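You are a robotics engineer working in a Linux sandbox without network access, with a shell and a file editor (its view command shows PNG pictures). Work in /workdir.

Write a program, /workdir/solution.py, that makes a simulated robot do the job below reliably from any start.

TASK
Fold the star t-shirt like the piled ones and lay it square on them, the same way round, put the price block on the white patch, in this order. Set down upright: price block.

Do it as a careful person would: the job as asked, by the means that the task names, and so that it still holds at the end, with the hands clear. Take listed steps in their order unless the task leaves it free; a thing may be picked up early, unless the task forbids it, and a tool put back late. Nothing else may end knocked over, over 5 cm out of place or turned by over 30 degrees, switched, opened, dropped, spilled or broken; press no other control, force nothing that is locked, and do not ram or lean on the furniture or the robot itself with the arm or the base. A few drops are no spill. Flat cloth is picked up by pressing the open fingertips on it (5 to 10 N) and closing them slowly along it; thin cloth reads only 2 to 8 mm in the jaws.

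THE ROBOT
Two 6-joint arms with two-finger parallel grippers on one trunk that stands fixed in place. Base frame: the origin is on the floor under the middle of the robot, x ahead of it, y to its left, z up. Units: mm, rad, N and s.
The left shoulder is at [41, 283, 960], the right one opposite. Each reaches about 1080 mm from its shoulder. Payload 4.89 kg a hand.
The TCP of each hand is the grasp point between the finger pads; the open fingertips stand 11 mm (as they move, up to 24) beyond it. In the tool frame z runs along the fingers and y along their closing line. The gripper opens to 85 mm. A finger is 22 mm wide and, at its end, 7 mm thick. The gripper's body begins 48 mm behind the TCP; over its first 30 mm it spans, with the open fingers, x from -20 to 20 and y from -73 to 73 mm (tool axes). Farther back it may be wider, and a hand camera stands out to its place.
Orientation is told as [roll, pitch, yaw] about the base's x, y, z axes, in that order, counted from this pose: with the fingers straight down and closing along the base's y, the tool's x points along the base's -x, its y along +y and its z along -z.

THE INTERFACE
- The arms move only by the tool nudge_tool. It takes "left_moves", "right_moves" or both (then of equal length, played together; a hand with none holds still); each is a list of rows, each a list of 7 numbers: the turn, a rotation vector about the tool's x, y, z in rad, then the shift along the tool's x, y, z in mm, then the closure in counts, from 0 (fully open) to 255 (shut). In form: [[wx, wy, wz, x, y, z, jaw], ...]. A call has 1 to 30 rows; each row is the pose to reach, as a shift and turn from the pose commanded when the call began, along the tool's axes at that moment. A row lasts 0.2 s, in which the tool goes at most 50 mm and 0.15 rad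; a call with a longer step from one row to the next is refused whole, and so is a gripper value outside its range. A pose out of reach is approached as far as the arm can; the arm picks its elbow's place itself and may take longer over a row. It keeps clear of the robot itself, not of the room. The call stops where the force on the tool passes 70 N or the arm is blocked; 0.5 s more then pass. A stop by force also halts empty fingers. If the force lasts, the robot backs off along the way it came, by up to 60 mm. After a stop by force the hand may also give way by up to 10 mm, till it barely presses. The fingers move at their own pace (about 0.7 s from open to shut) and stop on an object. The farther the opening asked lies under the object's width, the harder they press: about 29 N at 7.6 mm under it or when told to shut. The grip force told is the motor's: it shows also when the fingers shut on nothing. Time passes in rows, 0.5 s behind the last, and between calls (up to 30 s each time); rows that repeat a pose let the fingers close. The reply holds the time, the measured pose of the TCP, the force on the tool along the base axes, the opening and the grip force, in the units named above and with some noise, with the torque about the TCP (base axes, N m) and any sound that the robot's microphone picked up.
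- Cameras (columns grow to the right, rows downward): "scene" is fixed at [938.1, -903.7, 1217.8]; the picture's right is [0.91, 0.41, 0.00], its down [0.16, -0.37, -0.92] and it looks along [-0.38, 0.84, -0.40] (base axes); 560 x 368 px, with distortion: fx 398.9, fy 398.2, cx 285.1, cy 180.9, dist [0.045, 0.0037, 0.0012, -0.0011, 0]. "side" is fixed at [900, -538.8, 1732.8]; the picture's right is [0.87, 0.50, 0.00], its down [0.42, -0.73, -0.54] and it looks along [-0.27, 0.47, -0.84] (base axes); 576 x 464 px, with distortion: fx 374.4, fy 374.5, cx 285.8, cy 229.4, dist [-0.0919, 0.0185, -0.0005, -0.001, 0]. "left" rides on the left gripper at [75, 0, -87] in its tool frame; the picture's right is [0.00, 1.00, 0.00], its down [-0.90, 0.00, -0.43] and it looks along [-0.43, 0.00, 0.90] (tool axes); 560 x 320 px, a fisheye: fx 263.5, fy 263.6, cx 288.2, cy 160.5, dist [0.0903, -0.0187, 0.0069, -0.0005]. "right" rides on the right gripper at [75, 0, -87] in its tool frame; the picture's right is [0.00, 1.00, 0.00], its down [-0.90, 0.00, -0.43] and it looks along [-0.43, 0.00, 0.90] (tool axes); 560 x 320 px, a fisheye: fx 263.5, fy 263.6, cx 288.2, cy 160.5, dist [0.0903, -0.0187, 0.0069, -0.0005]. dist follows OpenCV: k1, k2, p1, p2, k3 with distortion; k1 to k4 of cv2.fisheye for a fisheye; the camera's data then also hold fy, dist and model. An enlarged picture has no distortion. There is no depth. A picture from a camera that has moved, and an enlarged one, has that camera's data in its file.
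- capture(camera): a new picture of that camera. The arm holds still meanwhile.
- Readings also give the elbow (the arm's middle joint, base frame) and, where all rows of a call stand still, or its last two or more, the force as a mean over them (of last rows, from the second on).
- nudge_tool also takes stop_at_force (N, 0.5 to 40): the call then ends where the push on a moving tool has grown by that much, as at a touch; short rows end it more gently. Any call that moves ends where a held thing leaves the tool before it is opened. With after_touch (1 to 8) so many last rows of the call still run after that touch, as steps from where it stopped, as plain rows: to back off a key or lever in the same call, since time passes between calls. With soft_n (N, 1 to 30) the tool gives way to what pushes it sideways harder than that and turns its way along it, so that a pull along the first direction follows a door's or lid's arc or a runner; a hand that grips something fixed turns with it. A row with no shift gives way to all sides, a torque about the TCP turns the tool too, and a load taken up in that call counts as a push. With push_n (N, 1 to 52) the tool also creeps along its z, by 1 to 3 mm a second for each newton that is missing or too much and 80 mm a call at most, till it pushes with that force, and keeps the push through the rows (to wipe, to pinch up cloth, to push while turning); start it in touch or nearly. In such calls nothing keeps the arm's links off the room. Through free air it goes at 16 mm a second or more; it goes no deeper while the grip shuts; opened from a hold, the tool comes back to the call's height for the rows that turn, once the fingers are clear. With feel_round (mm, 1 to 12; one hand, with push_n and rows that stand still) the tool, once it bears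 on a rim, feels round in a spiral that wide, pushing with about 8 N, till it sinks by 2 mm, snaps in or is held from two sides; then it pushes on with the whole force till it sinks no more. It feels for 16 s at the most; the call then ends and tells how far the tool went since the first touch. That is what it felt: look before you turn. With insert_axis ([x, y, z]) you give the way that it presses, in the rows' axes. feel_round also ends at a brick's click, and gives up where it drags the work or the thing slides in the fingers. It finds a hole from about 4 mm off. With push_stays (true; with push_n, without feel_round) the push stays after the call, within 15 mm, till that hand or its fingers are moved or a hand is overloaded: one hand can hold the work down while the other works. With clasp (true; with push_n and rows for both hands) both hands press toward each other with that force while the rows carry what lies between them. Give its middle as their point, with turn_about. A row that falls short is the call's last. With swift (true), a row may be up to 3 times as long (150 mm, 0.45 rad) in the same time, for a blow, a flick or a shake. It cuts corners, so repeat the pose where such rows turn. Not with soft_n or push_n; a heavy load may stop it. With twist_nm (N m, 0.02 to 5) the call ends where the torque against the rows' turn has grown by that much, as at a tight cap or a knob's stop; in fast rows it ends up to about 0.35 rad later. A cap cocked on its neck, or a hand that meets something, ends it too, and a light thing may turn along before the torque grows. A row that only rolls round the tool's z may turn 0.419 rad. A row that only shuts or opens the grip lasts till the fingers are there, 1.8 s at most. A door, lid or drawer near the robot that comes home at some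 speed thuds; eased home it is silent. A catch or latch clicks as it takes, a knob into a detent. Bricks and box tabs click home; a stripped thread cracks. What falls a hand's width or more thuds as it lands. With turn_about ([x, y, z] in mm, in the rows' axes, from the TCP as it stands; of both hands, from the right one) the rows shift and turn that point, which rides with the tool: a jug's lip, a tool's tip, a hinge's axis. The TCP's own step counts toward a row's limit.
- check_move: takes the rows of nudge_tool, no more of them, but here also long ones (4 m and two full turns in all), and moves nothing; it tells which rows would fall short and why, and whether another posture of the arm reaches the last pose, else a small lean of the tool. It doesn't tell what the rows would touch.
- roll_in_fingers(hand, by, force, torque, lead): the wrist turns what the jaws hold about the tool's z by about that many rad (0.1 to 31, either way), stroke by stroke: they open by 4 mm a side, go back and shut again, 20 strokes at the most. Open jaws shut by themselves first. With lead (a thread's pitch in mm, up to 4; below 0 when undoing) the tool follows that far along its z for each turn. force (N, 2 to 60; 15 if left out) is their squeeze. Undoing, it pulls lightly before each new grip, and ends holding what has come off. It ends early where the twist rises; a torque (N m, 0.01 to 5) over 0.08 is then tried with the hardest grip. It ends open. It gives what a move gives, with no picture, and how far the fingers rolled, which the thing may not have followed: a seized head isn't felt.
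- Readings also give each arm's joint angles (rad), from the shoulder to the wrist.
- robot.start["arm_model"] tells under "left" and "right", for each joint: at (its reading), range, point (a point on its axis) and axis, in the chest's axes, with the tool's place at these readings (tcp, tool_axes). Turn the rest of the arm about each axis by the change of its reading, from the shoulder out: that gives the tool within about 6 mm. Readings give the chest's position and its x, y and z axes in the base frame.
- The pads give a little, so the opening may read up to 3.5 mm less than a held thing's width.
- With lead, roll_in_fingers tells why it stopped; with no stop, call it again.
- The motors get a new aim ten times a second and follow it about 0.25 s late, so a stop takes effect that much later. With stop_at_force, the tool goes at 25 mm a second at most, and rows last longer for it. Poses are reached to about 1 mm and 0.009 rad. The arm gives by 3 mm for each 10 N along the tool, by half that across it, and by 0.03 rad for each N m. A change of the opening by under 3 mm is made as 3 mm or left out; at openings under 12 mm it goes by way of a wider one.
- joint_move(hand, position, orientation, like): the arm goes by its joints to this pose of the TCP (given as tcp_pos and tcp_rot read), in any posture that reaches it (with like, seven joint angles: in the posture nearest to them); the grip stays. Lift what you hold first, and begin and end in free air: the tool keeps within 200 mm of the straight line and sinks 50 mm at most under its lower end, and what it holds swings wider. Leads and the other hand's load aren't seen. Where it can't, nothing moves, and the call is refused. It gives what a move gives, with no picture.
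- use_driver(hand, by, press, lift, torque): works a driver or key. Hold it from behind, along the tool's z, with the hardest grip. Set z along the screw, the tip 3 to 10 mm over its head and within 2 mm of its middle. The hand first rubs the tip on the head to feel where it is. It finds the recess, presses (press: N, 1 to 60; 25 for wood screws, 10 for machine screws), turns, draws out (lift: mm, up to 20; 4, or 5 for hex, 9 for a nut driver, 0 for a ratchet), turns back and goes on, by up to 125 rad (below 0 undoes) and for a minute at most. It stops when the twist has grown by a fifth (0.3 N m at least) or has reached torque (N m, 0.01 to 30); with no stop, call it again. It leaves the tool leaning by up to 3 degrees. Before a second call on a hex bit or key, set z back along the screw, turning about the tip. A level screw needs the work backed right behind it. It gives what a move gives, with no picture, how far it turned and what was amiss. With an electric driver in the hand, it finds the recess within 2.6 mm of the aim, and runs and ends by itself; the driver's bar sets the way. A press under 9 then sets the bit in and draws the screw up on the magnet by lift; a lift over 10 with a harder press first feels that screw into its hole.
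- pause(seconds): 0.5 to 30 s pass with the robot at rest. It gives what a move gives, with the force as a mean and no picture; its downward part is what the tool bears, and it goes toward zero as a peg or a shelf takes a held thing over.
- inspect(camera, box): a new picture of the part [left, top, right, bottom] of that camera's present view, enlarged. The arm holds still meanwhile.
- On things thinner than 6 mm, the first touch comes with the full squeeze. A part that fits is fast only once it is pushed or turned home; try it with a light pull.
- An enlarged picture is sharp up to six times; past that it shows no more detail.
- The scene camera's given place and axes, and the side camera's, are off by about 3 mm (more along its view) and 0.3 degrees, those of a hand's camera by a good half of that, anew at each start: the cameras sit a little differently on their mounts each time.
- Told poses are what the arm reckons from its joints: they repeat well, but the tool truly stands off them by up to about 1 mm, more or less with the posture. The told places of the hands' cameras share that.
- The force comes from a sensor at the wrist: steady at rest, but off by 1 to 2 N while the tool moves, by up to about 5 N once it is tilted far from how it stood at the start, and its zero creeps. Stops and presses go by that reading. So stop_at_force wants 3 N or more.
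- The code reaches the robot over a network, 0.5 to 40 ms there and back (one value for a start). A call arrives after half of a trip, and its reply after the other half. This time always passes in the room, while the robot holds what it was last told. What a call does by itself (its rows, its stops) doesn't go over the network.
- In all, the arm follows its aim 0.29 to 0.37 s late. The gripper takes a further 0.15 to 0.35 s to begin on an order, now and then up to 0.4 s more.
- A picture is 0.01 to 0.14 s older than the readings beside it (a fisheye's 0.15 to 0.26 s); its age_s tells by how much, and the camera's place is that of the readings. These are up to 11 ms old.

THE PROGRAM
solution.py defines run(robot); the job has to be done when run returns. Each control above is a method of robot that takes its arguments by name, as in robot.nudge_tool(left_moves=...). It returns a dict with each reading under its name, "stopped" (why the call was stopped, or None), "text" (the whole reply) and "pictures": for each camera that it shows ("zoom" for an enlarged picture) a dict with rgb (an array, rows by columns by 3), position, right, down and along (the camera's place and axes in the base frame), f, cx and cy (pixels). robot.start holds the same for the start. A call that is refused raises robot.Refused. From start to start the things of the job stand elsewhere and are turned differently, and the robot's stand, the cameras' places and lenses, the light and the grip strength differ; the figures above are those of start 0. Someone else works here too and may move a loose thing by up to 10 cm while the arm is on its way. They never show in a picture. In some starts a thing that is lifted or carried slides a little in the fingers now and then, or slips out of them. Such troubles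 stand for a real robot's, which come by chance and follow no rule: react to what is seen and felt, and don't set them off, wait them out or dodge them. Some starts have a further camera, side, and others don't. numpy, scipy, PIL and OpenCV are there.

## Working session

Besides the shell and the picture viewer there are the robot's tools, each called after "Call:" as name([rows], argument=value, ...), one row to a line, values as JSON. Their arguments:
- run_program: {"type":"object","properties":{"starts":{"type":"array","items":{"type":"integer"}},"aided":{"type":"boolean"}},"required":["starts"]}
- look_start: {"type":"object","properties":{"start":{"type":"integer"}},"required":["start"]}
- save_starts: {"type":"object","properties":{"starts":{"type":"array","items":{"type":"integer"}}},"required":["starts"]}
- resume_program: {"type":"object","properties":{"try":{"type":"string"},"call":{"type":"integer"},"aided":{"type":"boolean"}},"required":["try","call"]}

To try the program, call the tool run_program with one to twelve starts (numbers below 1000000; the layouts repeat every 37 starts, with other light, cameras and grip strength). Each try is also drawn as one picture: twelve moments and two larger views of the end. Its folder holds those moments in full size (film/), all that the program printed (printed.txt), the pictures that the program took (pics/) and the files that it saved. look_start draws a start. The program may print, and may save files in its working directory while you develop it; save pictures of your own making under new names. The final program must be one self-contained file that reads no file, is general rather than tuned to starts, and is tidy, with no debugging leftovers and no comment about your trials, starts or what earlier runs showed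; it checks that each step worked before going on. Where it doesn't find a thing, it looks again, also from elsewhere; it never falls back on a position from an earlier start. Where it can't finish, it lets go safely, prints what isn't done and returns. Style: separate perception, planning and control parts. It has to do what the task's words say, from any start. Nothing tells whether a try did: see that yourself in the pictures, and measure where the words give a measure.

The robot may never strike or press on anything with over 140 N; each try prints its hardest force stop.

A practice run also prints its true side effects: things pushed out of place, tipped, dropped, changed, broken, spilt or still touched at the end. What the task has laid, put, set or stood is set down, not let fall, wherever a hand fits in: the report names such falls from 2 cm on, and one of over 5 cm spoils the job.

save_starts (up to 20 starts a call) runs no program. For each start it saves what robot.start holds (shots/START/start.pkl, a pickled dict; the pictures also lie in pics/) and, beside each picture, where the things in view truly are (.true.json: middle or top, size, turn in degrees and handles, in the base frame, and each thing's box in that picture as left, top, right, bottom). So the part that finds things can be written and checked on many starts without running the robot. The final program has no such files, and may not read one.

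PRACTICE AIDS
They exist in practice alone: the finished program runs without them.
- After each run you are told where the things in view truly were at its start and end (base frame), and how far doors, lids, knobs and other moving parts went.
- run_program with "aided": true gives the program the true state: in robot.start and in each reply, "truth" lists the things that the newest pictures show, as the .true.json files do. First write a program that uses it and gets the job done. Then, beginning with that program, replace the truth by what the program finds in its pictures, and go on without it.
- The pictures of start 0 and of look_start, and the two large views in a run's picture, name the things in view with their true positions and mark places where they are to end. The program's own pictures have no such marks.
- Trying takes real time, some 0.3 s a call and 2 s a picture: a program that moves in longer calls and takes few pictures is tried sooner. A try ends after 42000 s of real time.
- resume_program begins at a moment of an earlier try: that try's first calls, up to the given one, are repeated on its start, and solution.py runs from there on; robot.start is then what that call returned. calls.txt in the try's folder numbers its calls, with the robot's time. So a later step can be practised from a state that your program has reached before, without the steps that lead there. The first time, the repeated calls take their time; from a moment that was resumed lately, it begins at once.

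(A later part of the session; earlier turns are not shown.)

View /workdir/tmp/s.jpg

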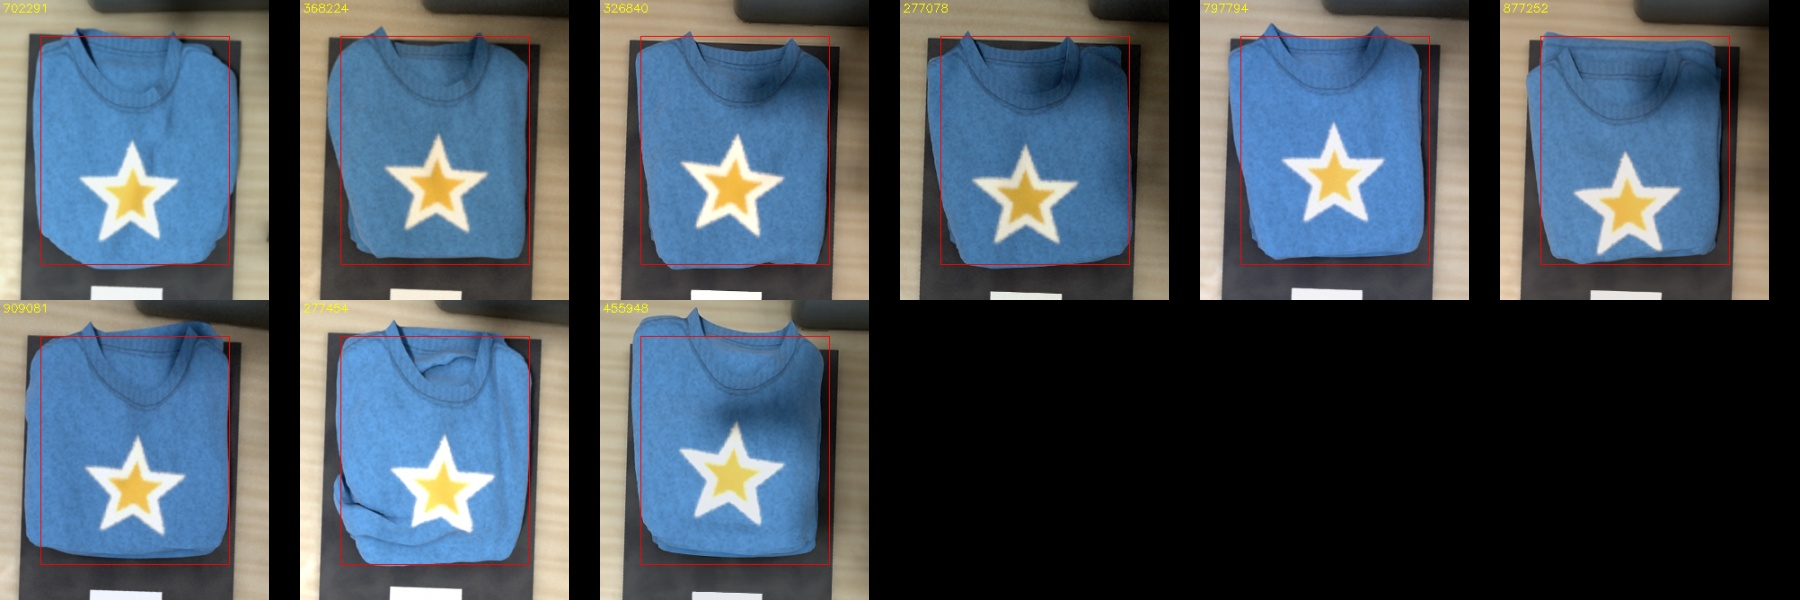

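```bash
cd /workdir; sed -n 620,1080p solution.py
```

```text
    """Ways for hands that work close together, for choices of (steps of grips, how far each hand leans to its side)."""
    for steps, leans in choices:
        if any(arms[h].radius(grips[h][0]) > FULL_REACH for grips in steps for h in HANDS):
            continue
        rolls = {h: turn(table.u * -SIDE[h] * leans[h]) for h in HANDS}
        try:
            yield {h: [lean(arms[h], grips[h][0], rolls[h] @ grips[h][1]) for grips in steps] for h in HANDS}
        except Trouble:
            continue


def askew_lay(arms, table, place, width):
    """Two ways that draw the shirt, held by opposite corners, over the table's edge and onto the table.

    The line of the hands is turned so that the left arm does not end over the shoulder, which the right one takes next."""
    wanted = np.clip((500 - table.local(arms["left"].base)[1]) / 400, 0, 0.3)
    options = [(u, angle) for u in range(310, 200, -10) for angle in np.arange(wanted, -0.4, -0.05)]
    for u, angle in sorted(options, key=lambda o: -o[0] - 100 * o[1]):
        frame = table.at(u, 375 + 70 * max(angle, 0), angle)
        if in_reach(arms, abreast(frame, 0, 25, width)):
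            level = abreast(table.at(table.local(place.origin)[0], 355), 0, 390, width - 50)
            return (way_through(arms, [(level, 0.8), (abreast(frame, -335, 355, width - 30), 0.4)]),
                    way_through(arms, [(abreast(frame, along, z, width), least)
                                       for along, z, least in ((-325, 290, 0.3), (-85, 70, 0.2), (0, 25, 0.2))]))
    raise Trouble("the table is out of reach")


def turned_over(arm, tip, direction, tilt):
    """The waypoint for shut fingers that lean back from a bearing, camera up, turned further if the reach needs it."""
    for more in np.arange(0, 0.85, 0.1):
        rot = tool_frame(direction + more, -tilt)
        if arm.reaches(tip - rot[:, 2] * tip_reach(0), rot):
            return tip - rot[:, 2] * tip_reach(0), rot, 0.0
    raise Trouble("a place is out of reach")


def flat_lay(arms, table, grips, chest_up, covered):
    """Two ways that lift the shirt by its near side and draw it out flat.

    It is drawn towards the table's edge if it lay chest up, and else away from it, which turns it over.
    If its free hem corner covered it, the held one is twisted, and the left hand turns over to undo that."""
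    rots = {"left": tool_frame(table.angle), "right": tool_frame(table.angle + np.pi / 2)}
    lane, width, held = table.at(0, 395), 368, dist(grips["left"][0], grips["right"][0]) - 4
    far = next((u for u in range(380, 200, -10) if in_reach(arms, abreast(lane, u + 30 * covered, 380, width + 12, rots))), 200)
    raised = {h: (at_height(tip, table.origin[2] + 150), rot) for h, (tip, rot) in grips.items()}
    if chest_up:
        start, draw = far, ((far, 370, 0.6), (100, 70, 0.4), (20, 22, 0.2))
    else:
        end = min(far - 50, 310)
        start, draw = -40, ((-40, 290, 0.4), (end - 80, 70, 0.2), (end, 22, 0.1))
    over = 100 if covered else far - 60
    lift = way_through(arms, [(raised, 0.2), (abreast(lane, over, 400, held, rots), 0.5),
                              (abreast(lane, start, 400, width, rots), 0.6)])
    lay = way_through(arms, [(abreast(lane, u, z, width, rots), least) for u, z, least in draw])
    if covered:
        def corner(u, z, span, tilt):
            return turned_over(arms["left"], lane.point(u + 30, span / 2 - 16, z), table.angle + 2.0, tilt)

        lift["left"][1:] = corner(over, 400, held, 1.15), corner(start, 400, width, 1.15)
        lay["left"] = [corner(u, z, width, tilt) for (u, z, _), tilt in zip(draw, (1.15, 0.95, 0.55))]
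    return lift, lay


class Pinch:
    """Fingers that close on cloth at a point, from an opening span, across the bearing direction.

    The finger to the right of that bearing runs lower by drop. The hand tilts along the bearing by tilt at
    least, and further the way of the sign of apart where the other hand is in its way."""

    def __init__(self, point, direction, span, drop=0.0, tilt=0.0, apart=0):
        self.point, self.direction, self.span, self.drop = point, direction, span, drop
        self.least, self.tilt, self.apart = tilt, tilt, apart

    def settle(self, arm, more=0.0):
        """Chooses the tilt; returns whether the point can be reached."""
        self.tilt = least_tilt(arm, self.point, self.direction, self.least + more * self.apart)
        return self.tilt is not None

    def waypoint(self, lift=0.0, share=1.0):
        gap = self.span * share
        rot = turn(heading(self.direction) * self.drop / (max(gap, 14) + 7)) @ tool_frame(self.direction, self.tilt)
        lift += 0.8 * PAD_HALF_WIDTH * abs(rot[2, 0])
        return self.point + UP * lift - rot[:, 2] * tip_reach(gap), rot, gap


def waist_pinches(table, shirt, rim):
    """Where to take the spread shirt at both ends of the line that halves it."""
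    waist = -221
    across = rim[np.abs(rim[:, 0] - waist) < 10, 1]
    hem_off = abs(rim[np.abs(rim[:, 1]) < 60, 0].min() + SHIRT_LENGTH)
    corner_off = np.linalg.norm(rim - HALF_OUTLINE[HEM - 1], axis=1).min()
    if max(hem_off, corner_off) > 47 or across.max() < SHIRT_HALF_WIDTH - 30 or across.min() > SIDE_FOLD - 10:
        raise Trouble("the shirt does not lie flat")
    near = max(across.min(), -SHIRT_HALF_WIDTH) + 16
    near += max(16 - table.local(shirt.point(waist, near))[0], 0)
    far = min(across.max(), SHIRT_HALF_WIDTH) - 17
    direction = shirt.angle + np.pi / 2
    return {"left": Pinch(shirt.point(waist, far, 3), direction, 32),
            "right": Pinch(shirt.point(waist, near, 3), direction, 32, apart=1)}


def side_pinches(shirt, waist, shoulder=-26, tilt=0.3):
    """Where to take the doubled shirt on its right side fold: next to the waist, at u = waist, and at u = shoulder."""
    return {"left": Pinch(shirt.point(waist + 20, SIDE_FOLD, 5), shirt.angle, 34, tilt=min(tilt, 0.6), apart=1),
            "right": Pinch(shirt.point(shoulder, SIDE_FOLD, 5), shirt.angle + 0.55, 42, drop=2.5, apart=-1)}


def stroke_tilt(arm, pile):
    """The tilt that the left hand needs over the pile. It pinches with that too, since tilting later would pleat the cloth."""
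    return min(least_tilt(arm, pile.point(-87, STROKE["left"][-1][0]), pile.angle, 0.3) or 0.7, 0.7)


def half_lay(arms, site, shirt, pinches, shift):
    """Ways that lift the shirt at its waist and lay it down doubled, chest up, where it can be pinched again."""
    ends = {h: shirt.local(pinch.point) for h, pinch in pinches.items()}
    middle, width = (ends["left"] + ends["right"]) / 2, dist(ends["left"], ends["right"]) + 6
    start = shirt.at(*middle)

    def grips(frame, u, z, tilted=0.0):
        return abreast(frame, u, z, width, {h: tool_frame(frame.angle + np.pi / 2, pinches[h].tilt * tilted) for h in HANDS})

    def choices():
        options = [(v, angle, leans) for v in (440, 410, 480, 520, 560) if v >= 380 + shift
                   for angle in (0, -0.15, 0.15, 0.3, 0.45) for leans in SIDE_LEANS]
        for v, angle, leans in sorted(options, key=lambda o: abs(o[0] - 440) / 150 + 2 * abs(o[1]) + o[2]["left"]):
            fold = site.table.at(178, v, angle - np.pi / 2)
            next_pinches = side_pinches(fold.at(SHIRT_LENGTH / 2, 15), -SHIRT_LENGTH / 2)
            camera_clear = site.tub.beyond(next_pinches["left"].point - 125 * fold.u, TUB_SIZE) > 25
            if camera_clear and all(pinch.settle(arms[h]) for h, pinch in next_pinches.items()):
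                goal = fold.at(0, middle[1])
                yield [grips(start, 0, 60, 1.0), grips(start, 60, 250, 0.5), grips(goal, 280, 255),
                       grips(goal, 265, 215), grips(goal, 95, 60), grips(goal, 0, 20)], leans

    return ways_apart(arms, site.table, choices())


def pile_lay(arms, site, shirt, pinches, waist):
    """Choices of ways that lift the doubled shirt by its side fold, and of ways that take it onto the pile."""
    left, right = pinches["left"], pinches["right"]
    span = dist(left.point, right.point) + 6
    start = shirt.under((left.point + right.point) / 2)
    goal = site.pile.at(shirt.local(start.origin)[0] - waist / 2 + 5, 0)
    twist, high = right.direction - shirt.angle, goal.origin[2] - start.origin[2] + 365
    stroke = np.array([STROKE[h] for h in HANDS], float).swapaxes(0, 1)

    def grips(frame, spots, share=0.0, back=0.0):
        """Both ends at their (v, z), with the hands that share of the way from their first tilts to their last."""
        half = np.sqrt(span**2 - dist(*spots)**2) / 2
        return {"left": (frame.point(-half, *spots[0]), tool_frame(frame.angle, left.tilt * (1 - share) + back * share)),
                "right": (frame.point(half, *spots[1]),
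                          tool_frame(frame.angle + twist * (1 - 0.7 * share), right.tilt * (1 - share)))}

    def carry(back):
        first, last, swing = start.point(0, 110), goal.point(0, stroke[0, 1, 0]), wrap(goal.angle - start.angle)
        steps = [grips(start.under(first + s * (last - first), s * swing), [(0, high)] * 2, s, back) for s in np.arange(1, 7) / 6]
        return steps + [grips(goal, spots, 1.0, back) for spots in stroke]

    rise = [grips(start, [spot] * 2) for spot in ((0, 90), (70, 220), (110, high - 30))]
    choices = (stroke_tilt(arms["left"], site.pile), 0, 0.3), (0.3, 0.2, 0.3), (0.15, 0.35, 0.3), (0, 0.55, 0.4), (0, 0.8, 0.5)
    return (ways_apart(arms, site.table, ((rise, leans) for leans in SIDE_LEANS)),
            ways_apart(arms, site.table, ((carry(tilt), dict(zip(HANDS, leans))) for tilt, *leans in choices)))


def smoothing(arm, pile):
    """The way along which the half-open fingertips press down the folds of the shirt on the pile."""
    way = []
    for u, v in FOLD_SPOTS:
        spot = Pinch(pile.point(u, v, 13), pile.angle, 30)
        if spot.settle(arm):
            way += [spot.waypoint(lift) for lift in (50, 50, 10, 0, 0, 50, 50)]
    return way


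def needed_room(arm, site):
    """How far to the right the board has to go for the right arm to spread the shirt and to reach the pile's far end."""
    for room in (0, 100, 150):
        draw, waist = site.table.point(330, 205 - room), site.table.point(75, 390 - room)
        collar = site.pile.point(92, STROKE["right"][1][0] - room)
        if arm.radius(waist) < 1025 and max(arm.radius(draw), arm.radius(collar)) < FULL_REACH:
            return room
    raise Trouble("the right arm does not reach enough of the table")


def needed_shift(arm, site):
    """How far to the left the board has to go, once the shirt is doubled, for the left arm to reach the stroke's end."""
    corner = site.board_aside.point(PATCH_TO_PILE - PATCH_TO_BOARD - 92, STROKE["left"][-1][0] - 5)
    if arm.radius(corner) < 1020:
        return 0
    return next((shift for shift in (60, 80, 100) if arm.radius(corner + shift * site.table.v) < 1005), 130)


def board_push(arms, board, goal):
    """The hand whose spread fingertips push the board sideways to a frame, and its waypoints before and after."""
    side = np.sign(board.local(goal.origin)[1])
    touch = -side * (BOARD_SIZE[1] / 2 + PAD_HALF_WIDTH)
    ends = board.at(5, touch - 16 * side, side * np.pi / 2), goal.at(5, touch, side * np.pi / 2)
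    for hand in HANDS[::-1]:
        tilts = [least_tilt(arms[hand], end.origin, end.angle, 0.2) for end in ends]
        if None not in tilts and min(tilts) > -0.27:
            tilt = max(tilts, key=lambda t: abs(t - 0.2))
            return hand, *(Pinch(end.origin + UP, end.angle, 76, tilt=tilt).waypoint() for end in ends)
    raise Trouble("the board is out of reach")


def hinders_push(block, board):
    """Whether the block stands where the fingers come down to push the board to the left."""
    return board.at(5, -BOARD_SIZE[1] / 2 - 40).beyond(block.origin, np.array([185, 80])) < 0


def wall_grips(arm, tubs):
    """The poses in which the fingers straddle the right wall of the tub, for its places."""
    walls = [tub.point(0, -TUB_SIZE[1] / 2, TUB_HEIGHT - 8) for tub in tubs]
    tilts = [least_tilt(arm, wall - 22 * UP, tub.angle) for wall, tub in zip(walls, tubs)]
    if None in tilts:
        raise Trouble("the tub is out of reach")
    return [(wall, tool_frame(tub.angle, max(tilts) + 0.1)) for wall, tub in zip(walls, tubs)]


def sleeve_grip(shirt):
    """The hand and the point by which a lying shirt is taken up anew: the right hand at the tip of a sleeve."""
    return "right", shirt.point(-116, 220)


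def belly_grip(shirt, u=-290):
    """The same for a shirt that lies square to the table: the left hand low on its near half."""
    return "left", shirt.point(u, -70)


def hem_side(thinning, misses):
    """The side, 1 for the left, on which the hem of a badly laid shirt is taken to lie.

    A thin right end speaks for the right, and so does each miss after taking it to be on the left."""
    return -1 if thinning + 0.3 * misses**2 > 0.5 else 1


def pick_up_point(arms, site, shirt, first, near):
    """The hand that takes a lying shirt, and where: well inside its silhouette, as near to a point as can be."""
    view = shirt.view
    free = ((shirt.depth > 15) & (view.u > 25) & (np.abs(site.tub.beyond(view.points, TUB_SIZE)) > 50)
            & (site.board().beyond(view.points, BOARD_SIZE) > 45))
    for hand in first, OTHER[first]:
        points = view.points[free & (arms[hand].radius(view.points) < 1030)]
        if len(points):
            return hand, points[np.linalg.norm(points - near, axis=1).argmin()] + 12 * UP
    raise Trouble("the shirt lies where no hand can take it")


def block_grip(arm, block, near):
    """The pose in which the fingers take the block across its width, with the hand's bearing near that one."""
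    direction = near + wrap(block.angle + np.pi / 2 - near, np.pi)
    p, rot = block.point(0, 0, BLOCK_HEIGHT - 3), tool_frame(direction)
    if not arm.reaches(p, rot):
        raise Trouble("the price block is out of reach")
    return p, rot


# --------------------------------------------------------------------------
# Control
# --------------------------------------------------------------------------

class Rig:
    """The two arms and their cameras."""

    def __init__(self, robot):
        self.robot, self.state = robot, robot.start
        chest = np.array(robot.start["chest position"], float)
        self.arms = {h: Kinematics(robot.start["arm_model"][h], chest) for h in HANDS}
        self.aim = {h: self.measured(h) for h in HANDS}
        self.opening = {h: min(self.gap(h), JAW_WIDTH) for h in HANDS}

    def measured(self, hand):
        rot = Rotation.from_euler("xyz", self.state[hand + "_tcp_rot"]).as_matrix()
        return np.array(self.state[hand + "_tcp_pos"], float), rot @ FINGERS_DOWN

    def tip(self, hand):
        p, rot = self.aim[hand]
        return p + rot[:, 2] * tip_reach(self.opening[hand])

    def gap(self, hand):
        return self.state[hand + "_finger_gap"]

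    def holds(self, hand):
        return self.opening[hand] < 1 and self.gap(hand) > 0.8

    def _call(self, control, **arguments):
        try:
            reply = getattr(self.robot, control)(**arguments)
        except self.robot.Refused as refusal:
            raise Trouble(f"the robot refused a call: {refusal}") from refusal
        if "left_tcp_pos" in reply:
            self.state = reply
        return reply

    def _rows(self, paths):
        moves = {}
        for hand, path in paths.items():
            origin, axes = self.aim[hand]
            moves[hand + "_moves"] = [[*map(float, rotvec(axes.T @ rot)), *map(float, axes.T @ (p - origin)),
                                       int(round(255 * (1 - gap / JAW_WIDTH)))] for p, rot, gap in path]
        return moves

    def route(self, ways, speed=240.0, rest=0):
        """One pose a row through the waypoints of one or both hands, which pass them together."""
        now = {h: (*self.aim[h], self.opening[h]) for h in ways}
        paths = {h: [] for h in ways}
        for k in range(max(map(len, ways.values()))):
            ahead = {}
            for hand, way in ways.items():
                goal = (*way[min(k, len(way) - 1)], None, None)
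                ahead[hand] = tuple(old if new is None else new for old, new in zip(now[hand], goal))
            spins = {h: rotvec(now[h][1].T @ ahead[h][1]) for h in ways}
            count = int(np.ceil(max(max(dist(now[h][0], ahead[h][0]) / (0.2 * speed),
                                        np.linalg.norm(spins[h]) / 0.145, 1) for h in ways)))
            for hand in ways:
                (p, rot, gap), (q, _, new_gap) = now[hand], ahead[hand]
                for s in np.arange(1, count + 1) / count:
                    paths[hand].append((p + s * (q - p), rot @ turn(s * spins[hand]), gap + s * (new_gap - gap)))
                now[hand] = paths[hand][-1]
        return {h: path + path[-1:] * rest for h, path in paths.items()}

    def play(self, paths, **options):
        """Runs the rows. With stop_at_force, returns whether a touch ended them."""
        for first in range(0, max(map(len, paths.values())), 30):
            parts = {h: path[first:first + 30] for h, path in paths.items()}
            reply = self._call("nudge_tool", **self._rows(parts), **options)
            stopped, short = reply["stopped"], "short" in reply["text"]
            for hand, part in parts.items():
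                p, rot, gap = part[-1]
                self.aim[hand] = self.measured(hand) if stopped or short or options else (p, rot)
                self.opening[hand] = min(self.gap(hand), JAW_WIDTH) if stopped and self.gap(hand) > 30 else gap
            if stopped and "stop_at_force" in options:
                return True
            if stopped or any(dist(self.aim[h][0], part[-1][0]) > 45 for h, part in parts.items()):
                raise Trouble(f"a move ended early: {stopped or 'a pose is out of reach'}")
        return False

    def move(self, ways, speed=240.0, rest=0, **options):
        return self.play(self.route(ways, speed, rest), **options)

    def carry(self, ways, speed=200.0, rest=0):
        """A move with something in each moving hand, which has to be there still at its end."""
        self.move(ways, speed, rest)
        if not all(map(self.holds, ways)):
            raise Trouble("the load slipped out of a hand")

    def shut(self, hand):
        """Shuts the fingers and waits till they are there."""
        self.move({hand: [(None, None, 0)]}, rest=1)
        if self.gap(hand) > 3:
            self.move({hand: [(None, None, 0)]})

    def is_clear(self, ways):
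        """Whether the arms can go these ways without getting in each other's."""
        paths = self.route(ways)
        count = max(map(len, paths.values()))
        picks = np.linspace(count - 1, 0, min(count, 30)).round().astype(int)[::-1]
        rows = self._rows({h: [path[k] for k in picks] for h, path in paths.items()})
        return "short" not in self._call("check_move", **rows)["text"]

    def first_clear(self, choices):
        for ways in choices:
            if self.is_clear(ways):
                return ways
        raise Trouble("the arms find no clear way")

    def make_way(self, ways, **pace):
        """A move of empty hands, which go one after the other if they would get in each other's way."""
        if len(ways) < 2 or self.is_clear(ways):
            self.move(ways, **pace)
            return
        for hand in HANDS[::-1] if self.is_clear({"right": ways["right"]}) else HANDS:
            self.move({hand: ways[hand]}, **pace)

    def feel_height(self, hand, point):
        """The height of the surface a little below a point."""
        p, rot, gap = lean(self.arms[hand], point, tool_frame(self.arms[hand].outward(point)), gap=30.0)
        self.move({hand: [(p + 80 * UP, rot, gap), (p,)]})
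        touched = self.move({hand: [(p - 45 * UP,)]}, 15, stop_at_force=4)
        height = self.tip(hand)[2] - PAD_HALF_WIDTH * abs(rot[2, 0]) - 1
        self.move({hand: [(p + 80 * UP,)]})
        if not touched:
            raise Trouble("the table is not to be felt")
        return height

    def pinch(self, pinches):
        """Presses the open fingertips on cloth, closes them along it and eases it up. Returns whether each hand has some."""
        for more in (0, 0.25, 0.5, 0.7, 0.9):
            if not all(pinch.settle(self.arms[h], more) for h, pinch in pinches.items()):
                raise Trouble("the cloth is out of reach")
            if self.is_clear({h: [pinch.waypoint(70), pinch.waypoint()] for h, pinch in pinches.items()}):
                break
        self.move({h: [pinch.waypoint(70)] for h, pinch in pinches.items()})
        self.move({h: [pinch.waypoint(13), pinch.waypoint()] for h, pinch in pinches.items()})
        paths = {}
        for hand, pinch in pinches.items():
            closing = [pinch.waypoint(share=share) for share in (1, 1, 0.8, 0.6, 0.42, 0, 0, 0, 0)]
            paths[hand] = [(self.aim[hand][0] + p - closing[0][0], rot, gap) for p, rot, gap in closing]
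        self.play(paths, push_n=7)
        try:
            self.carry({h: [(self.aim[h][0] + 24 * UP,)] for h in pinches}, 30, rest=1)
        except Trouble:
            return False
        return True

    def let_go(self, hands, gap):
        """Opens the hands, draws them back along their fingers and raises them as far as there is room."""
        back, up = {}, {}
        for hand in hands:
            p, rot = self.aim[hand]
            back[hand] = [(p + UP * 0.5, None, gap), (p,), (p + UP * 0.5,), (p - rot[:, 2] * 35,)]
            up[hand] = [lean(self.arms[hand], p - rot[:, 2] * 11 + UP * 100, rot, gap=gap)]
        if self.is_clear({h: back[h] + up[h] for h in hands}):
            self.move({h: back[h] + up[h] for h in hands}, speed=150)
            return
        self.move(back, speed=150)
        for hand in HANDS[::-1]:
            if hand in hands and self.is_clear({hand: up[hand]}):
                self.move({hand: up[hand]}, speed=150)

    def capture(self, hand):
        return self._call("capture", camera=hand)["pictures"][hand]

    def enlarge(self, hand, points):
        """An enlarged picture of the part of the hand camera's view that holds these points."""
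        whole = self.capture(hand)
        pixels, size = project(whole, points), np.array(whole["rgb"].shape[1::-1])
        low = np.clip(pixels.min(0) - 25, 0, size - 30)
        high = np.clip(pixels.max(0) + 25, low + 30, size)
        return self._call("inspect", camera=hand, box=[int(x) for x in (*low, *high)])["pictures"]["zoom"]


# --------------------------------------------------------------------------
# The job
# --------------------------------------------------------------------------

LOOKOUTS = [{"left": (510, 400, 1310), "right": (510, -200, 1310)},
            {"left": (600, 150, 1310), "right": (600, -350, 1310)},
            {"left": (520, 600, 1310), "right": (560, 100, 1310)}]
PASSES, LAYS, MISFIT_LIMIT = 12, 4, 24.0
ASKEW = 2.43  # by how much the shirt lies turned when it is laid down by two opposite corners
FOUR_LAYERS = 3.05  # the least opening with both halves of the doubled shirt in the jaws

# How a hand tries for the lowest tip, as (slant, opening, bite, the thickest hold that it keeps). Below a
# sleeve, a hem corner and the other sleeve hang side by side: the left hand goes for the nearer one alone.
TIP_GRIPS = {"left": [(0.2, 54, 13, 3.3), (0.2, 54, 13, 3.3), (0.0, 66, 15, 4.0), (-0.1, 80, 20, 15.0)],
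             "right": [(-0.03, 80, 15, 15.0), (-0.03, 80, 15, 15.0), (0.25, 80, 25, 15.0), (-0.25, 80, 35, 15.0)]}


class Job:
    def __init__(self, robot):
        self.rig = Rig(robot)
        self.arms, self.site = self.rig.arms, Site()
        self.regrip = None  # the hand and the point by which the lying shirt is best taken up anew, if that is known
        self.tip_hand = None  # the hand that last took the shirt by a tip
        self.misses = 0  # how often in a row a badly laid shirt was taken up on the left

    # Looking

    def look(self, hand, frame, u_range, v_range, z=0.0, step=1.5, swing=0.0):
        """A top view from a hand's camera. The other hand makes way unless it holds something."""
        corners = np.array([frame.point(u, v, z) for u in u_range for v in v_range])
```

```bash
cd /workdir; sed -n 1080,1540p solution.py
```

```text
        corners = np.array([frame.point(u, v, z) for u in u_range for v in v_range])
        arm, direction, other = self.arms[hand], self.site.table.angle + swing, OTHER[hand]
        if self.rig.holds(other):
            ways = self.rig.first_clear({hand: [view_from_above(arm, corners, direction - SIDE[hand] * 0.4 * k, 1.5 - 0.15 * k)]}
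                                        for k in range(4))
        else:
            ways = {hand: [view_from_above(arm, corners, direction)], other: [parking(self.arms, self.site.table, other)]}
        self.rig.make_way(ways, rest=2)
        margin = np.array([-20, 20])
        return TopView(self.rig.enlarge(hand, corners), frame, u_range + margin, v_range + margin, z, step)

    def seek(self, what, find, hand, *where):
        """What a finder makes of a top view, looking from other sides till it finds something."""
        reason = ""
        for swing in (0.0, 0.45, -0.45):
            try:
                found = find(self.look(hand, *where, swing=swing))
            except MISHAPS as trouble:
                found, reason = None, f": {trouble}"
            if found is not None:
                return found
        raise Trouble(f"{what} is not to be seen{reason}")

    def sight_board(self):
        for lookout in LOOKOUTS:
            self.rig.move({h: [(np.array(lookout[h], float), tool_frame(0, 0.2), JAW_WIDTH)] for h in HANDS}, rest=2)
            found = find_board([self.rig.capture(h) for h in HANDS])
            if found:
                return found
        raise Trouble("the pile and the white patch are not to be seen")

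    def locate_pile(self):
        site = self.site
        site.pile, site.pile_size, site.pile_shirt = self.seek(
            "the pile", find_pile, "right", site.pile, (-140, 140), (-130, 130))

    def locate_patch(self):
        site = self.site
        site.patch = self.seek("the white patch", find_patch, "right", site.patch, (-80, 80), (-130, 130), 0, 1.0)

    def locate_tub(self):
        site = self.site
        v_range = site.table_end - 510, site.table_end + 50
        site.tub = self.seek("the tub", find_tub, "left", site.table, (10, 410), v_range, TUB_HEIGHT, 2.0)

    def locate_block(self):
        site = self.site
        abreast_of_patch = site.table.at(0, site.table.local(site.patch.origin)[1])
        return site.on_support(
            self.seek("the price block", find_block, "right", abreast_of_patch, (0, 300), (-320, 110), BLOCK_HEIGHT + 4))

    def locate_shirt(self, v_range, about):
        """The frame of the shirt that lies chest up on the table, and its rim in that frame."""
        def find(view):
            shirt = find_star(view, about)
            return shirt and (shirt, Silhouette(view).rim_in(shirt))

        return self.seek("the star", find, "left", self.site.table, (0, 400), v_range, 6)

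    def survey(self):
        site = self.site
        board, star_height = self.sight_board()
        site.table = Frame(at_height(board.origin, self.rig.feel_height("right", board.point(60, 210, 12))), board.angle)
        site.patch = Frame(site.table.point(0, 0, BOARD_HEIGHT), board.angle)
        site.pile = Frame(site.patch.point(PATCH_TO_PILE, 0, star_height + 5), board.angle)
        edge = self.seek("the table's edge", find_edge, "left", site.table, (-140, 0), (170, 520), 0, 2.0)
        site.table = edge.at(0, edge.local(board.origin)[1])
        leftwards = site.table.at(0, 0, -np.pi / 2)
        end = self.seek("the table's end", find_edge, "left", leftwards, (-1000, -650), (40, 440), 0, 2.0)
        site.table_end = site.table.local(end.origin)[1]
        self.locate_pile()
        self.locate_patch()
        self.locate_tub()
        site.tub_home = site.tub
        site.board_home = site.board_aside = site.board()

    # The tub and the board

    def slide_tub(self, goal):
        rig, site = self.rig, self.site
        for _ in range(4):
            if dist(site.tub.origin, goal.origin) < 20 and abs(wrap(site.tub.angle - goal.angle)) < 0.15:
                return
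            (p, rot), (q, end_rot) = wall_grips(self.arms["left"], [site.tub, goal])
            try:
                rig.move({"left": [(p + 110 * UP, rot, 34), (p + 40 * UP,)]})
                if not rig.move({"left": [(p,)]}, stop_at_force=8):
                    rig.carry({"left": [(p - UP, rot, 0)]}, rest=3)
                    rig.carry({"left": [(p + 2 * UP,), (q + 2 * UP, end_rot), (q,)]})
            except Trouble as trouble:
                print(f"The tub: {trouble}.")
            rig.let_go(["left"], 30)
            self.locate_tub()
        raise Trouble("the tub does not go where it should")

    def return_tub(self):
        self.locate_tub()
        self.slide_tub(self.site.tub_home)

    def slide_board(self, goal):
        """Pushes the board along the table till it stands abreast of a frame."""
        rig, site = self.rig, self.site
        for _ in range(4):
            if abs(site.board_to(goal)) < 15:
                return
            if site.board_to(goal) > 0 and hinders_push(self.locate_block(), site.board()):
                self.place_block(BESIDE_PATCH)
            before = site.board()
            hand, (p, rot, gap), (q, end_rot, _) = board_push(self.arms, before, goal)
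            rig.make_way({hand: [lean(self.arms[hand], p + 120 * UP, rot, gap=gap), (p + 40 * UP, rot)],
                          OTHER[hand]: [parking(self.arms, site.table, OTHER[hand])]})
            rig.move({hand: [(p - 6 * UP,)]}, stop_at_force=4)
            level = rig.aim[hand][0][2] + 0.5
            if level < p[2] + 4:
                rig.move({hand: [(at_height(p, level),), (at_height(q, level), end_rot)]}, stop_at_force=20)
            rig.move({hand: [(rig.aim[hand][0] - 15 * unit(q - p) + 3 * UP,)]})
            rig.let_go([hand], gap)
            site.patch = Frame(site.patch.origin + (rig.aim[hand][0] - p) @ site.table.v * site.table.v, site.patch.angle)
            self.locate_patch()
            site.pile = Frame(site.pile.origin + site.board().origin - before.origin, site.patch.angle)
        raise Trouble("the board does not go where it should")

    def return_board(self):
        self.slide_board(self.site.board_home)

    def make_room(self):
        """Slides the tub aside, and the board too if the right arm needs that. The block then rides on the board."""
        site = self.site
        room = needed_room(self.arms["right"], site)
        self.slide_tub(site.tub_aside(needed_shift(self.arms["left"], site)))
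        if room:
            self.place_block(BESIDE_PATCH)
            site.board_aside = site.board_home.under(site.board_home.origin - room * site.table.v)
            self.slide_board(site.board_aside)
            site.table, site.table_end = site.table.at(0, -room), site.table_end + room

    # The shirt

    def take_from_tub(self):
        """Takes the shirt with the left hand if it is heaped in the tub; returns whether it was."""
        rig, site = self.rig, self.site
        view = self.look("left", site.tub, (-130, 130), (-150, 150), 40)
        heap = Silhouette(view, site.tub.beyond(view.points, TUB_SIZE) < 0)
        if heap.area < 12000:
            return False
        p = heap.middle()
        rot = tool_frame(site.table.angle, least_tilt(self.arms["left"], p, site.table.angle) or 0.0)
        for height in (58, 42, 30):
            rig.move({"left": [(p + 165 * UP, rot, 52), (p + height * UP,), (p + (height - 1) * UP, None, 0)]}, rest=4)
            if rig.holds("left"):
                return True
        raise Trouble("the fingers get no hold of the heap")

    def pick_up(self):
        """Takes the shirt from the tub, the table or the pile; returns the hand that holds it."""
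        site, regrip = self.site, self.regrip
        self.regrip = self.tip_hand = None
        if regrip is None and self.take_from_tub():
            return "left"
        view = self.look("left", site.table, (10, 450), (-280, site.table_end), 10, 2.5)
        shirt = Silhouette(view, site.board().beyond(view.points, BOARD_SIZE) > 20)
        if shirt.area > 5000:
            hand, point = pick_up_point(self.arms, site, shirt, *(regrip or ("left", shirt.middle())))
        else:
            hand, point = "right", site.pile.point(60, 55, 20)
        if hand == "right":
            self.rig.move({"left": [parking(self.arms, site.table, "left")]})
        if not any(self.rig.pinch({hand: Pinch(point, self.arms[hand].outward(point), span)}) for span in (40, 52, 60)):
            self.regrip = regrip
            raise Trouble("the fingers get no hold of the shirt")
        if regrip and regrip[0] == hand == "right" and dist(point, regrip[1]) < 40:
            self.tip_hand = hand
        return hand

    def hold_up(self, hand, other_waypoint):
        """Lifts the shirt to where it hangs free, while the other hand makes way."""
        arm, tip, place = self.arms[hand], self.rig.tip(hand), hanging_place(self.arms, self.site.table)
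        way = [lean(arm, place.point(0, 0, HANG_HEIGHT), tool_frame(arm.outward(place.origin)), 1.2)]
        if tip[2] < place.origin[2] + 330:
            way.insert(0, lean(arm, at_height(tip, place.origin[2] + 340), tool_frame(arm.outward(tip)), 0.5))
        self.rig.move({hand: way, OTHER[hand]: [other_waypoint]})

    def sight_lowest(self, hand, depth, slant):
        """The lowest tip of the shirt that hangs from the other hand, sought about that far down; or None."""
        rig, top = self.rig, self.rig.tip(OTHER[hand])
        tip, pics = top - depth * UP, []
        for swing, rest in (-0.55, 9), (0.45, 2), (0.0, 2):
            direction = self.arms[hand].outward(top) + SIDE[hand] * swing
            rig.move({hand: [view_from_beside(at_height(top, tip[2]), direction)]}, rest=rest)
            pics.append(rig.capture(hand))
            if len(pics) > 1 and (tip := lowest_tip(pics, top, self.site.table.origin[2] + 70, slant)) is None:
                break
        return tip

    def take_lowest(self, hand):
        """The hand takes the lowest tip of the shirt that hangs from the other. Returns how far down that was."""
        rig, top = self.rig, self.rig.tip(OTHER[hand])
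        rot = tool_frame(self.arms[hand].outward(top), 1.3)
        ahead = rot[:, 2]
        for depth, (slant, opening, bite, thickest) in zip((360, 400, 280, 440), TIP_GRIPS[hand]):
            if not rig.holds(OTHER[hand]):
                raise Trouble("the shirt slipped out of a hand")
            tip = self.sight_lowest(hand, depth, slant)
            if tip is None:
                continue
            p = tip + bite * UP - 3 * ahead
            rig.move({hand: [(p - 110 * ahead - 45 * UP, rot, opening), (p + 5 * ahead - 28 * UP,), (p + 5 * ahead,), (p,)]})
            rig.shut(hand)
            if rig.holds(hand) and rig.gap(hand) < thickest:
                self.tip_hand = hand
                return dist(top, tip)
            rig.move({hand: [(p - 3 * ahead, None, 70), (p - 3 * ahead,), (p - 120 * ahead - 20 * UP,)]})
        self.put_down()
        raise Trouble("the fingers get no hold of the lowest tip")

    def take_corners(self, holder):
        """Passes the shirt on by its lowest tips till both hands hold one, the left hand last. Returns their distance."""
        rig, table = self.rig, self.site.table
        place = hanging_place(self.arms, table)
        self.hold_up(holder, parking(self.arms, table, OTHER[holder]))
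        while True:
            by_tip, taker = holder == self.tip_hand, OTHER[holder]
            length = self.take_lowest(taker)
            if by_tip and taker == "left":
                return length
            rig.carry(way_through(self.arms, [(abreast(place, 0, 420, 0.8 * min(length, 400)), 0.9)]), 240)
            p = rig.aim[holder][0]
            rig.move({holder: [(p + UP, None, JAW_WIDTH)]}, rest=2)
            self.hold_up(taker, (p - 220 * heading(self.arms[holder].outward(place.origin)) + 40 * SIDE[holder] * table.v,))
            holder = taker

    def lay_askew(self, length):
        """Lays the shirt down by two corners, of which the left hand keeps its own. Returns the frame between them."""
        rig, table = self.rig, self.site.table
        spread, lay = askew_lay(self.arms, table, hanging_place(self.arms, table), min(450, length + 20))
        rig.carry(spread, 240, rest=1)
        rig.carry(lay)
        left, right = map(rig.tip, HANDS)
        rig.let_go(["right"], 45)
        return Frame((left + right) / 2, bearing(left - right) - np.pi / 2)

    def locate_askew(self, line):
        """The frame of the shirt that trails from that line with its hem in the left hand, and how much of its star shows."""
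        silhouette = self.seek("the shirt", Silhouette, "right", self.site.table, (-10, 380), (140, 580), 5)
        shirt, share = silhouette.fit(outline(-CUFF, -NECK), line.angle - ASKEW)
        mirrored, mirrored_share = silhouette.fit(outline(NECK, CUFF), line.angle + ASKEW)
        if share > max(0.8, mirrored_share + 0.15):
            self.misses = 0
            return shirt, star_share(silhouette)
        straight, straight_share = silhouette.fit(lower_outline(), line.angle)
        if mirrored_share > max(0.85, share + 0.15):
            self.regrip, self.misses = sleeve_grip(mirrored), 0
        elif straight_share > 0.72:
            self.regrip, self.misses = belly_grip(straight), 0
        else:
            side = hem_side(taper(silhouette, line), self.misses)
            self.regrip, self.misses = ("left", line.point(-60, 50 * side)), self.misses + 1 if side > 0 else 0
        raise Trouble("it does not hang by the right corners")

    def lay_flat(self, line):
        """Takes the shoulder above the held hem corner and spreads the shirt by that side."""
        rig, table = self.rig, self.site.table
        for inset in (0, 8, 16):
            shirt, star = self.locate_askew(line)
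            shoulder = Pinch(shirt.point(-66 - inset, -145, 2), wrap(shirt.angle + np.pi), 30 + inset, apart=1)
            if rig.pinch({"right": shoulder}):
                break
            rig.let_go(["right"], 45)
        else:
            raise Trouble("the fingers get no hold of the shoulder")
        grips = {"left": (rig.tip("left"), tool_frame(table.angle)),
                 "right": (rig.tip("right"), tool_frame(shoulder.direction, shoulder.tilt))}
        lift, lay = flat_lay(self.arms, table, grips, chest_up=star > 0.01, covered=star < 0.7)
        rig.carry(lift, 240, rest=3)
        rig.carry(lay)
        rig.let_go(HANDS, 45)

    def double_up(self, shift):
        """Folds the hem half of the spread shirt under its chest half. Returns the frame of the fold."""
        rig, table = self.rig, self.site.table
        for _ in range(3):
            self.regrip, self.tip_hand = belly_grip(table.at(165, 165, -np.pi / 2)), None
            shirt, rim = self.locate_shirt((130, 610), table.angle - np.pi / 2)
            self.regrip = belly_grip(shirt)
            pinches = waist_pinches(table, shirt, rim)
            if rig.pinch(pinches):
                self.regrip = None
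                ways = rig.first_clear(half_lay(self.arms, self.site, shirt, pinches, shift))
                rig.carry({h: way[:3] for h, way in ways.items()}, rest=4)
                rig.carry({h: way[3:] for h, way in ways.items()}, 170)
                left, right = map(rig.tip, HANDS)
                rig.let_go(HANDS, 22)
                return Frame((left + right) / 2, bearing(left - right) - np.pi / 2)
            rig.let_go(HANDS, 32)
        raise Trouble("the fingers get no hold of the waist")

    def lay_on_pile(self, fold):
        """Lays the doubled shirt on the pile, turning both of its sides under on the way."""
        rig, site = self.rig, self.site
        self.locate_pile()
        for inset in (10, 18, 26, 26):
            shirt, rim = self.locate_shirt(site.table.local(fold.origin)[1] + np.array([-280, 80]), fold.angle)
            found, self.regrip = find_doubled(rim), belly_grip(shirt, -190)
            if found is None:
                raise Trouble("it is not evenly doubled")
            waist, open_end = found
            shoulder = np.clip(open_end - inset, -65, -16 - inset)
            pinches = side_pinches(shirt, waist, shoulder, stroke_tilt(self.arms["left"], site.pile))
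            aside = pinches["left"].point - 60 * shirt.u + 165 * UP
            rig.move({"left": [lean(self.arms["left"], aside, tool_frame(shirt.angle, 0.3), gap=34)]})
            if rig.pinch(pinches) and rig.gap("right") > FOUR_LAYERS:
                break
            rig.let_go(HANDS, 40)
        else:
            raise Trouble("the fingers get no hold of the side fold")
        self.regrip = None
        rise, carry = pile_lay(self.arms, site, shirt, pinches, waist)
        rig.carry(rig.first_clear(rise), 170)
        ways = rig.first_clear(carry)
        approach, above, out, back = ({h: ways[h][a:b] for h in HANDS} for a, b in ((0, 5), (5, 6), (6, 8), (8, 11)))
        rig.carry(approach)
        for _ in range(STROKES):
            rig.carry(above, rest=5)
            rig.carry(out, 150, rest=1)
            rig.carry(back, 150)
        rig.let_go(HANDS, 26)

    def smooth(self):
        """Presses the folds of the shirt on the pile flat."""
        self.rig.move({"left": [parking(self.arms, self.site.table, "left")]})
        way = smoothing(self.arms["right"], self.site.pile)
        if way:
            self.rig.move({"right": way})

    def keep_one_hold(self):
        """Opens the hands but for one that holds the shirt and may keep it. Returns that hand, or None."""
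        keeper = next((h for h in HANDS if self.rig.holds(h) and self.regrip is None), None)
        others = [h for h in HANDS if h != keeper and self.rig.opening[h] < 60]
        if others:
            self.rig.let_go(others, 60)
        return keeper

    def put_down(self):
        """Lays the shirt on the table if a hand still has it."""
        hand, table = self.keep_one_hold(), self.site.table
        if hand:
            self.hold_up(hand, parking(self.arms, table, OTHER[hand]))
            place = hanging_place(self.arms, table).point(0, 180 if hand == "left" else 100, 40)
            self.rig.move({hand: [lean(self.arms[hand], place, tool_frame(self.arms[hand].outward(place)))]}, 150)
            self.rig.let_go([hand], 60)

    def fold_shirt(self):
        site, lays = self.site, 0
        shift = needed_shift(self.arms["left"], site)
        for _ in range(PASSES):
            try:
                if site.board_to(site.board_aside) < -25:
                    self.put_down()
                    self.slide_board(site.board_aside)
                length = self.take_corners(self.keep_one_hold() or self.pick_up())
                self.lay_flat(self.lay_askew(length))
                fold = self.double_up(shift)
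                self.slide_board(site.board_aside.at(0, shift))
                self.lay_on_pile(fold)
                succeeds(self.smooth, "pressing the folds flat")
                lays += 1
                off = self.seek("the pile", lambda view: misfit(view, site), "right", site.pile, (-140, 140), (-120, 120), 25)
                if off <= MISFIT_LIMIT:
                    return
                if lays == LAYS:
                    print(f"Not done well: the shirt lies on the pile, but {off:.0f} mm off.")
                    return
                raise Trouble(f"it lies {off:.0f} mm off the pile")
            except MISHAPS as trouble:
                print(f"The shirt is taken up anew: {trouble}.")
        raise Trouble("it did not come out right")

    # The price block

    def block_stayed(self, block):
        """Whether the right hand, from just above, sees the block between its fingers still."""
        around = [block.point(u, v, BLOCK_HEIGHT) for u in (-60, 60) for v in (-60, 60)]
        again = find_block(TopView(self.rig.enlarge("right", around), block, (-60, 60), (-60, 60), BLOCK_HEIGHT))
        return again is not None and block.beyond(again.origin, 0.7 * BLOCK_SIZE) < 0

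    def move_block(self, block, spot, seen_twice):
        """Carries the block to a spot, low and lengthwise, so that it would not tip if it slipped."""
        rig, arm = self.rig, self.arms["right"]
        p, rot = block_grip(arm, block, spot.angle + np.pi / 2)
        q, end_rot = block_grip(arm, spot, spot.angle + np.pi / 2)
        rig.move({"right": [(p + 90 * UP, rot, 56)]}, rest=2)
        if not (seen_twice or self.block_stayed(block)):
            raise Trouble("it is no longer where it was seen")
        rig.move({"right": [(p + 32 * UP,)]})
        if rig.move({"right": [(p,)]}, stop_at_force=5):
            raise Trouble("the fingers met something")
        rig.carry({"right": [(p, rot, 0)]}, rest=4)
        if abs(rig.gap("right") - BLOCK_SIZE[0]) > 6:
            raise Trouble("the fingers do not hold it across its width")
        over = q + 24 * UP
        rig.carry({"right": [(at_height(p, over[2]),), (over + spot.local(p)[1] * spot.v, end_rot), (over,)]}, 120, rest=1)
        rig.move({"right": [(q - 3 * UP,)]}, 25, stop_at_force=4)

    def set_down_block(self):
        """Opens the right hand, first lowering what it may hold till that stands."""
        rig = self.rig
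        p = rig.aim["right"][0]
        if rig.holds("right") and abs(rig.state["right_wrist_force"][2]) < 3 and p[2] > self.site.patch.origin[2] + 40:
            rig.move({"right": [(at_height(p, self.site.table.origin[2] + BLOCK_HEIGHT - 5),)]}, 25, stop_at_force=4)
        rig.let_go(["right"], 56)

    def place_block(self, beside=0):
        """Stands the block on the patch, or on the board that far to the left of it."""
        self.locate_patch()
        spot, block = self.site.patch.at(0, beside), None
        for _ in range(6):
            before, block = block, self.locate_block()
            if stands_within(block, spot):
                return
            try:
                self.move_block(block, spot, before is not None and dist(before.origin, block.origin) < 6)
            except Trouble as trouble:
                print(f"The price block: {trouble}.")
            self.set_down_block()
        raise Trouble("the price block does not come to stand in its place")

    # Ending

    def withdraw(self):
        self.rig.make_way({h: [parking(self.arms, self.site.table, h)] for h in HANDS})


def succeeds(step, what):
    try:
        step()
    except MISHAPS as trouble:
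        print(f"Not done: {what}, as {trouble}.")
        return False
    return True


def run(robot):
    job = Job(robot)
    if not succeeds(job.survey, "the whole job"):
        return
    folded = succeeds(job.make_room, "folding the shirt") and succeeds(job.fold_shirt, "folding the shirt")
    if not folded:
        print("Not done: placing the price block, which comes after the shirt.")
        succeeds(job.put_down, "laying the shirt down")
    succeeds(job.return_board, "putting the board back")
    succeeds(job.return_tub, "putting the tub back")
    if folded:
        succeeds(job.place_block, "placing the price block")
    succeeds(job.withdraw, "taking the hands away")
```

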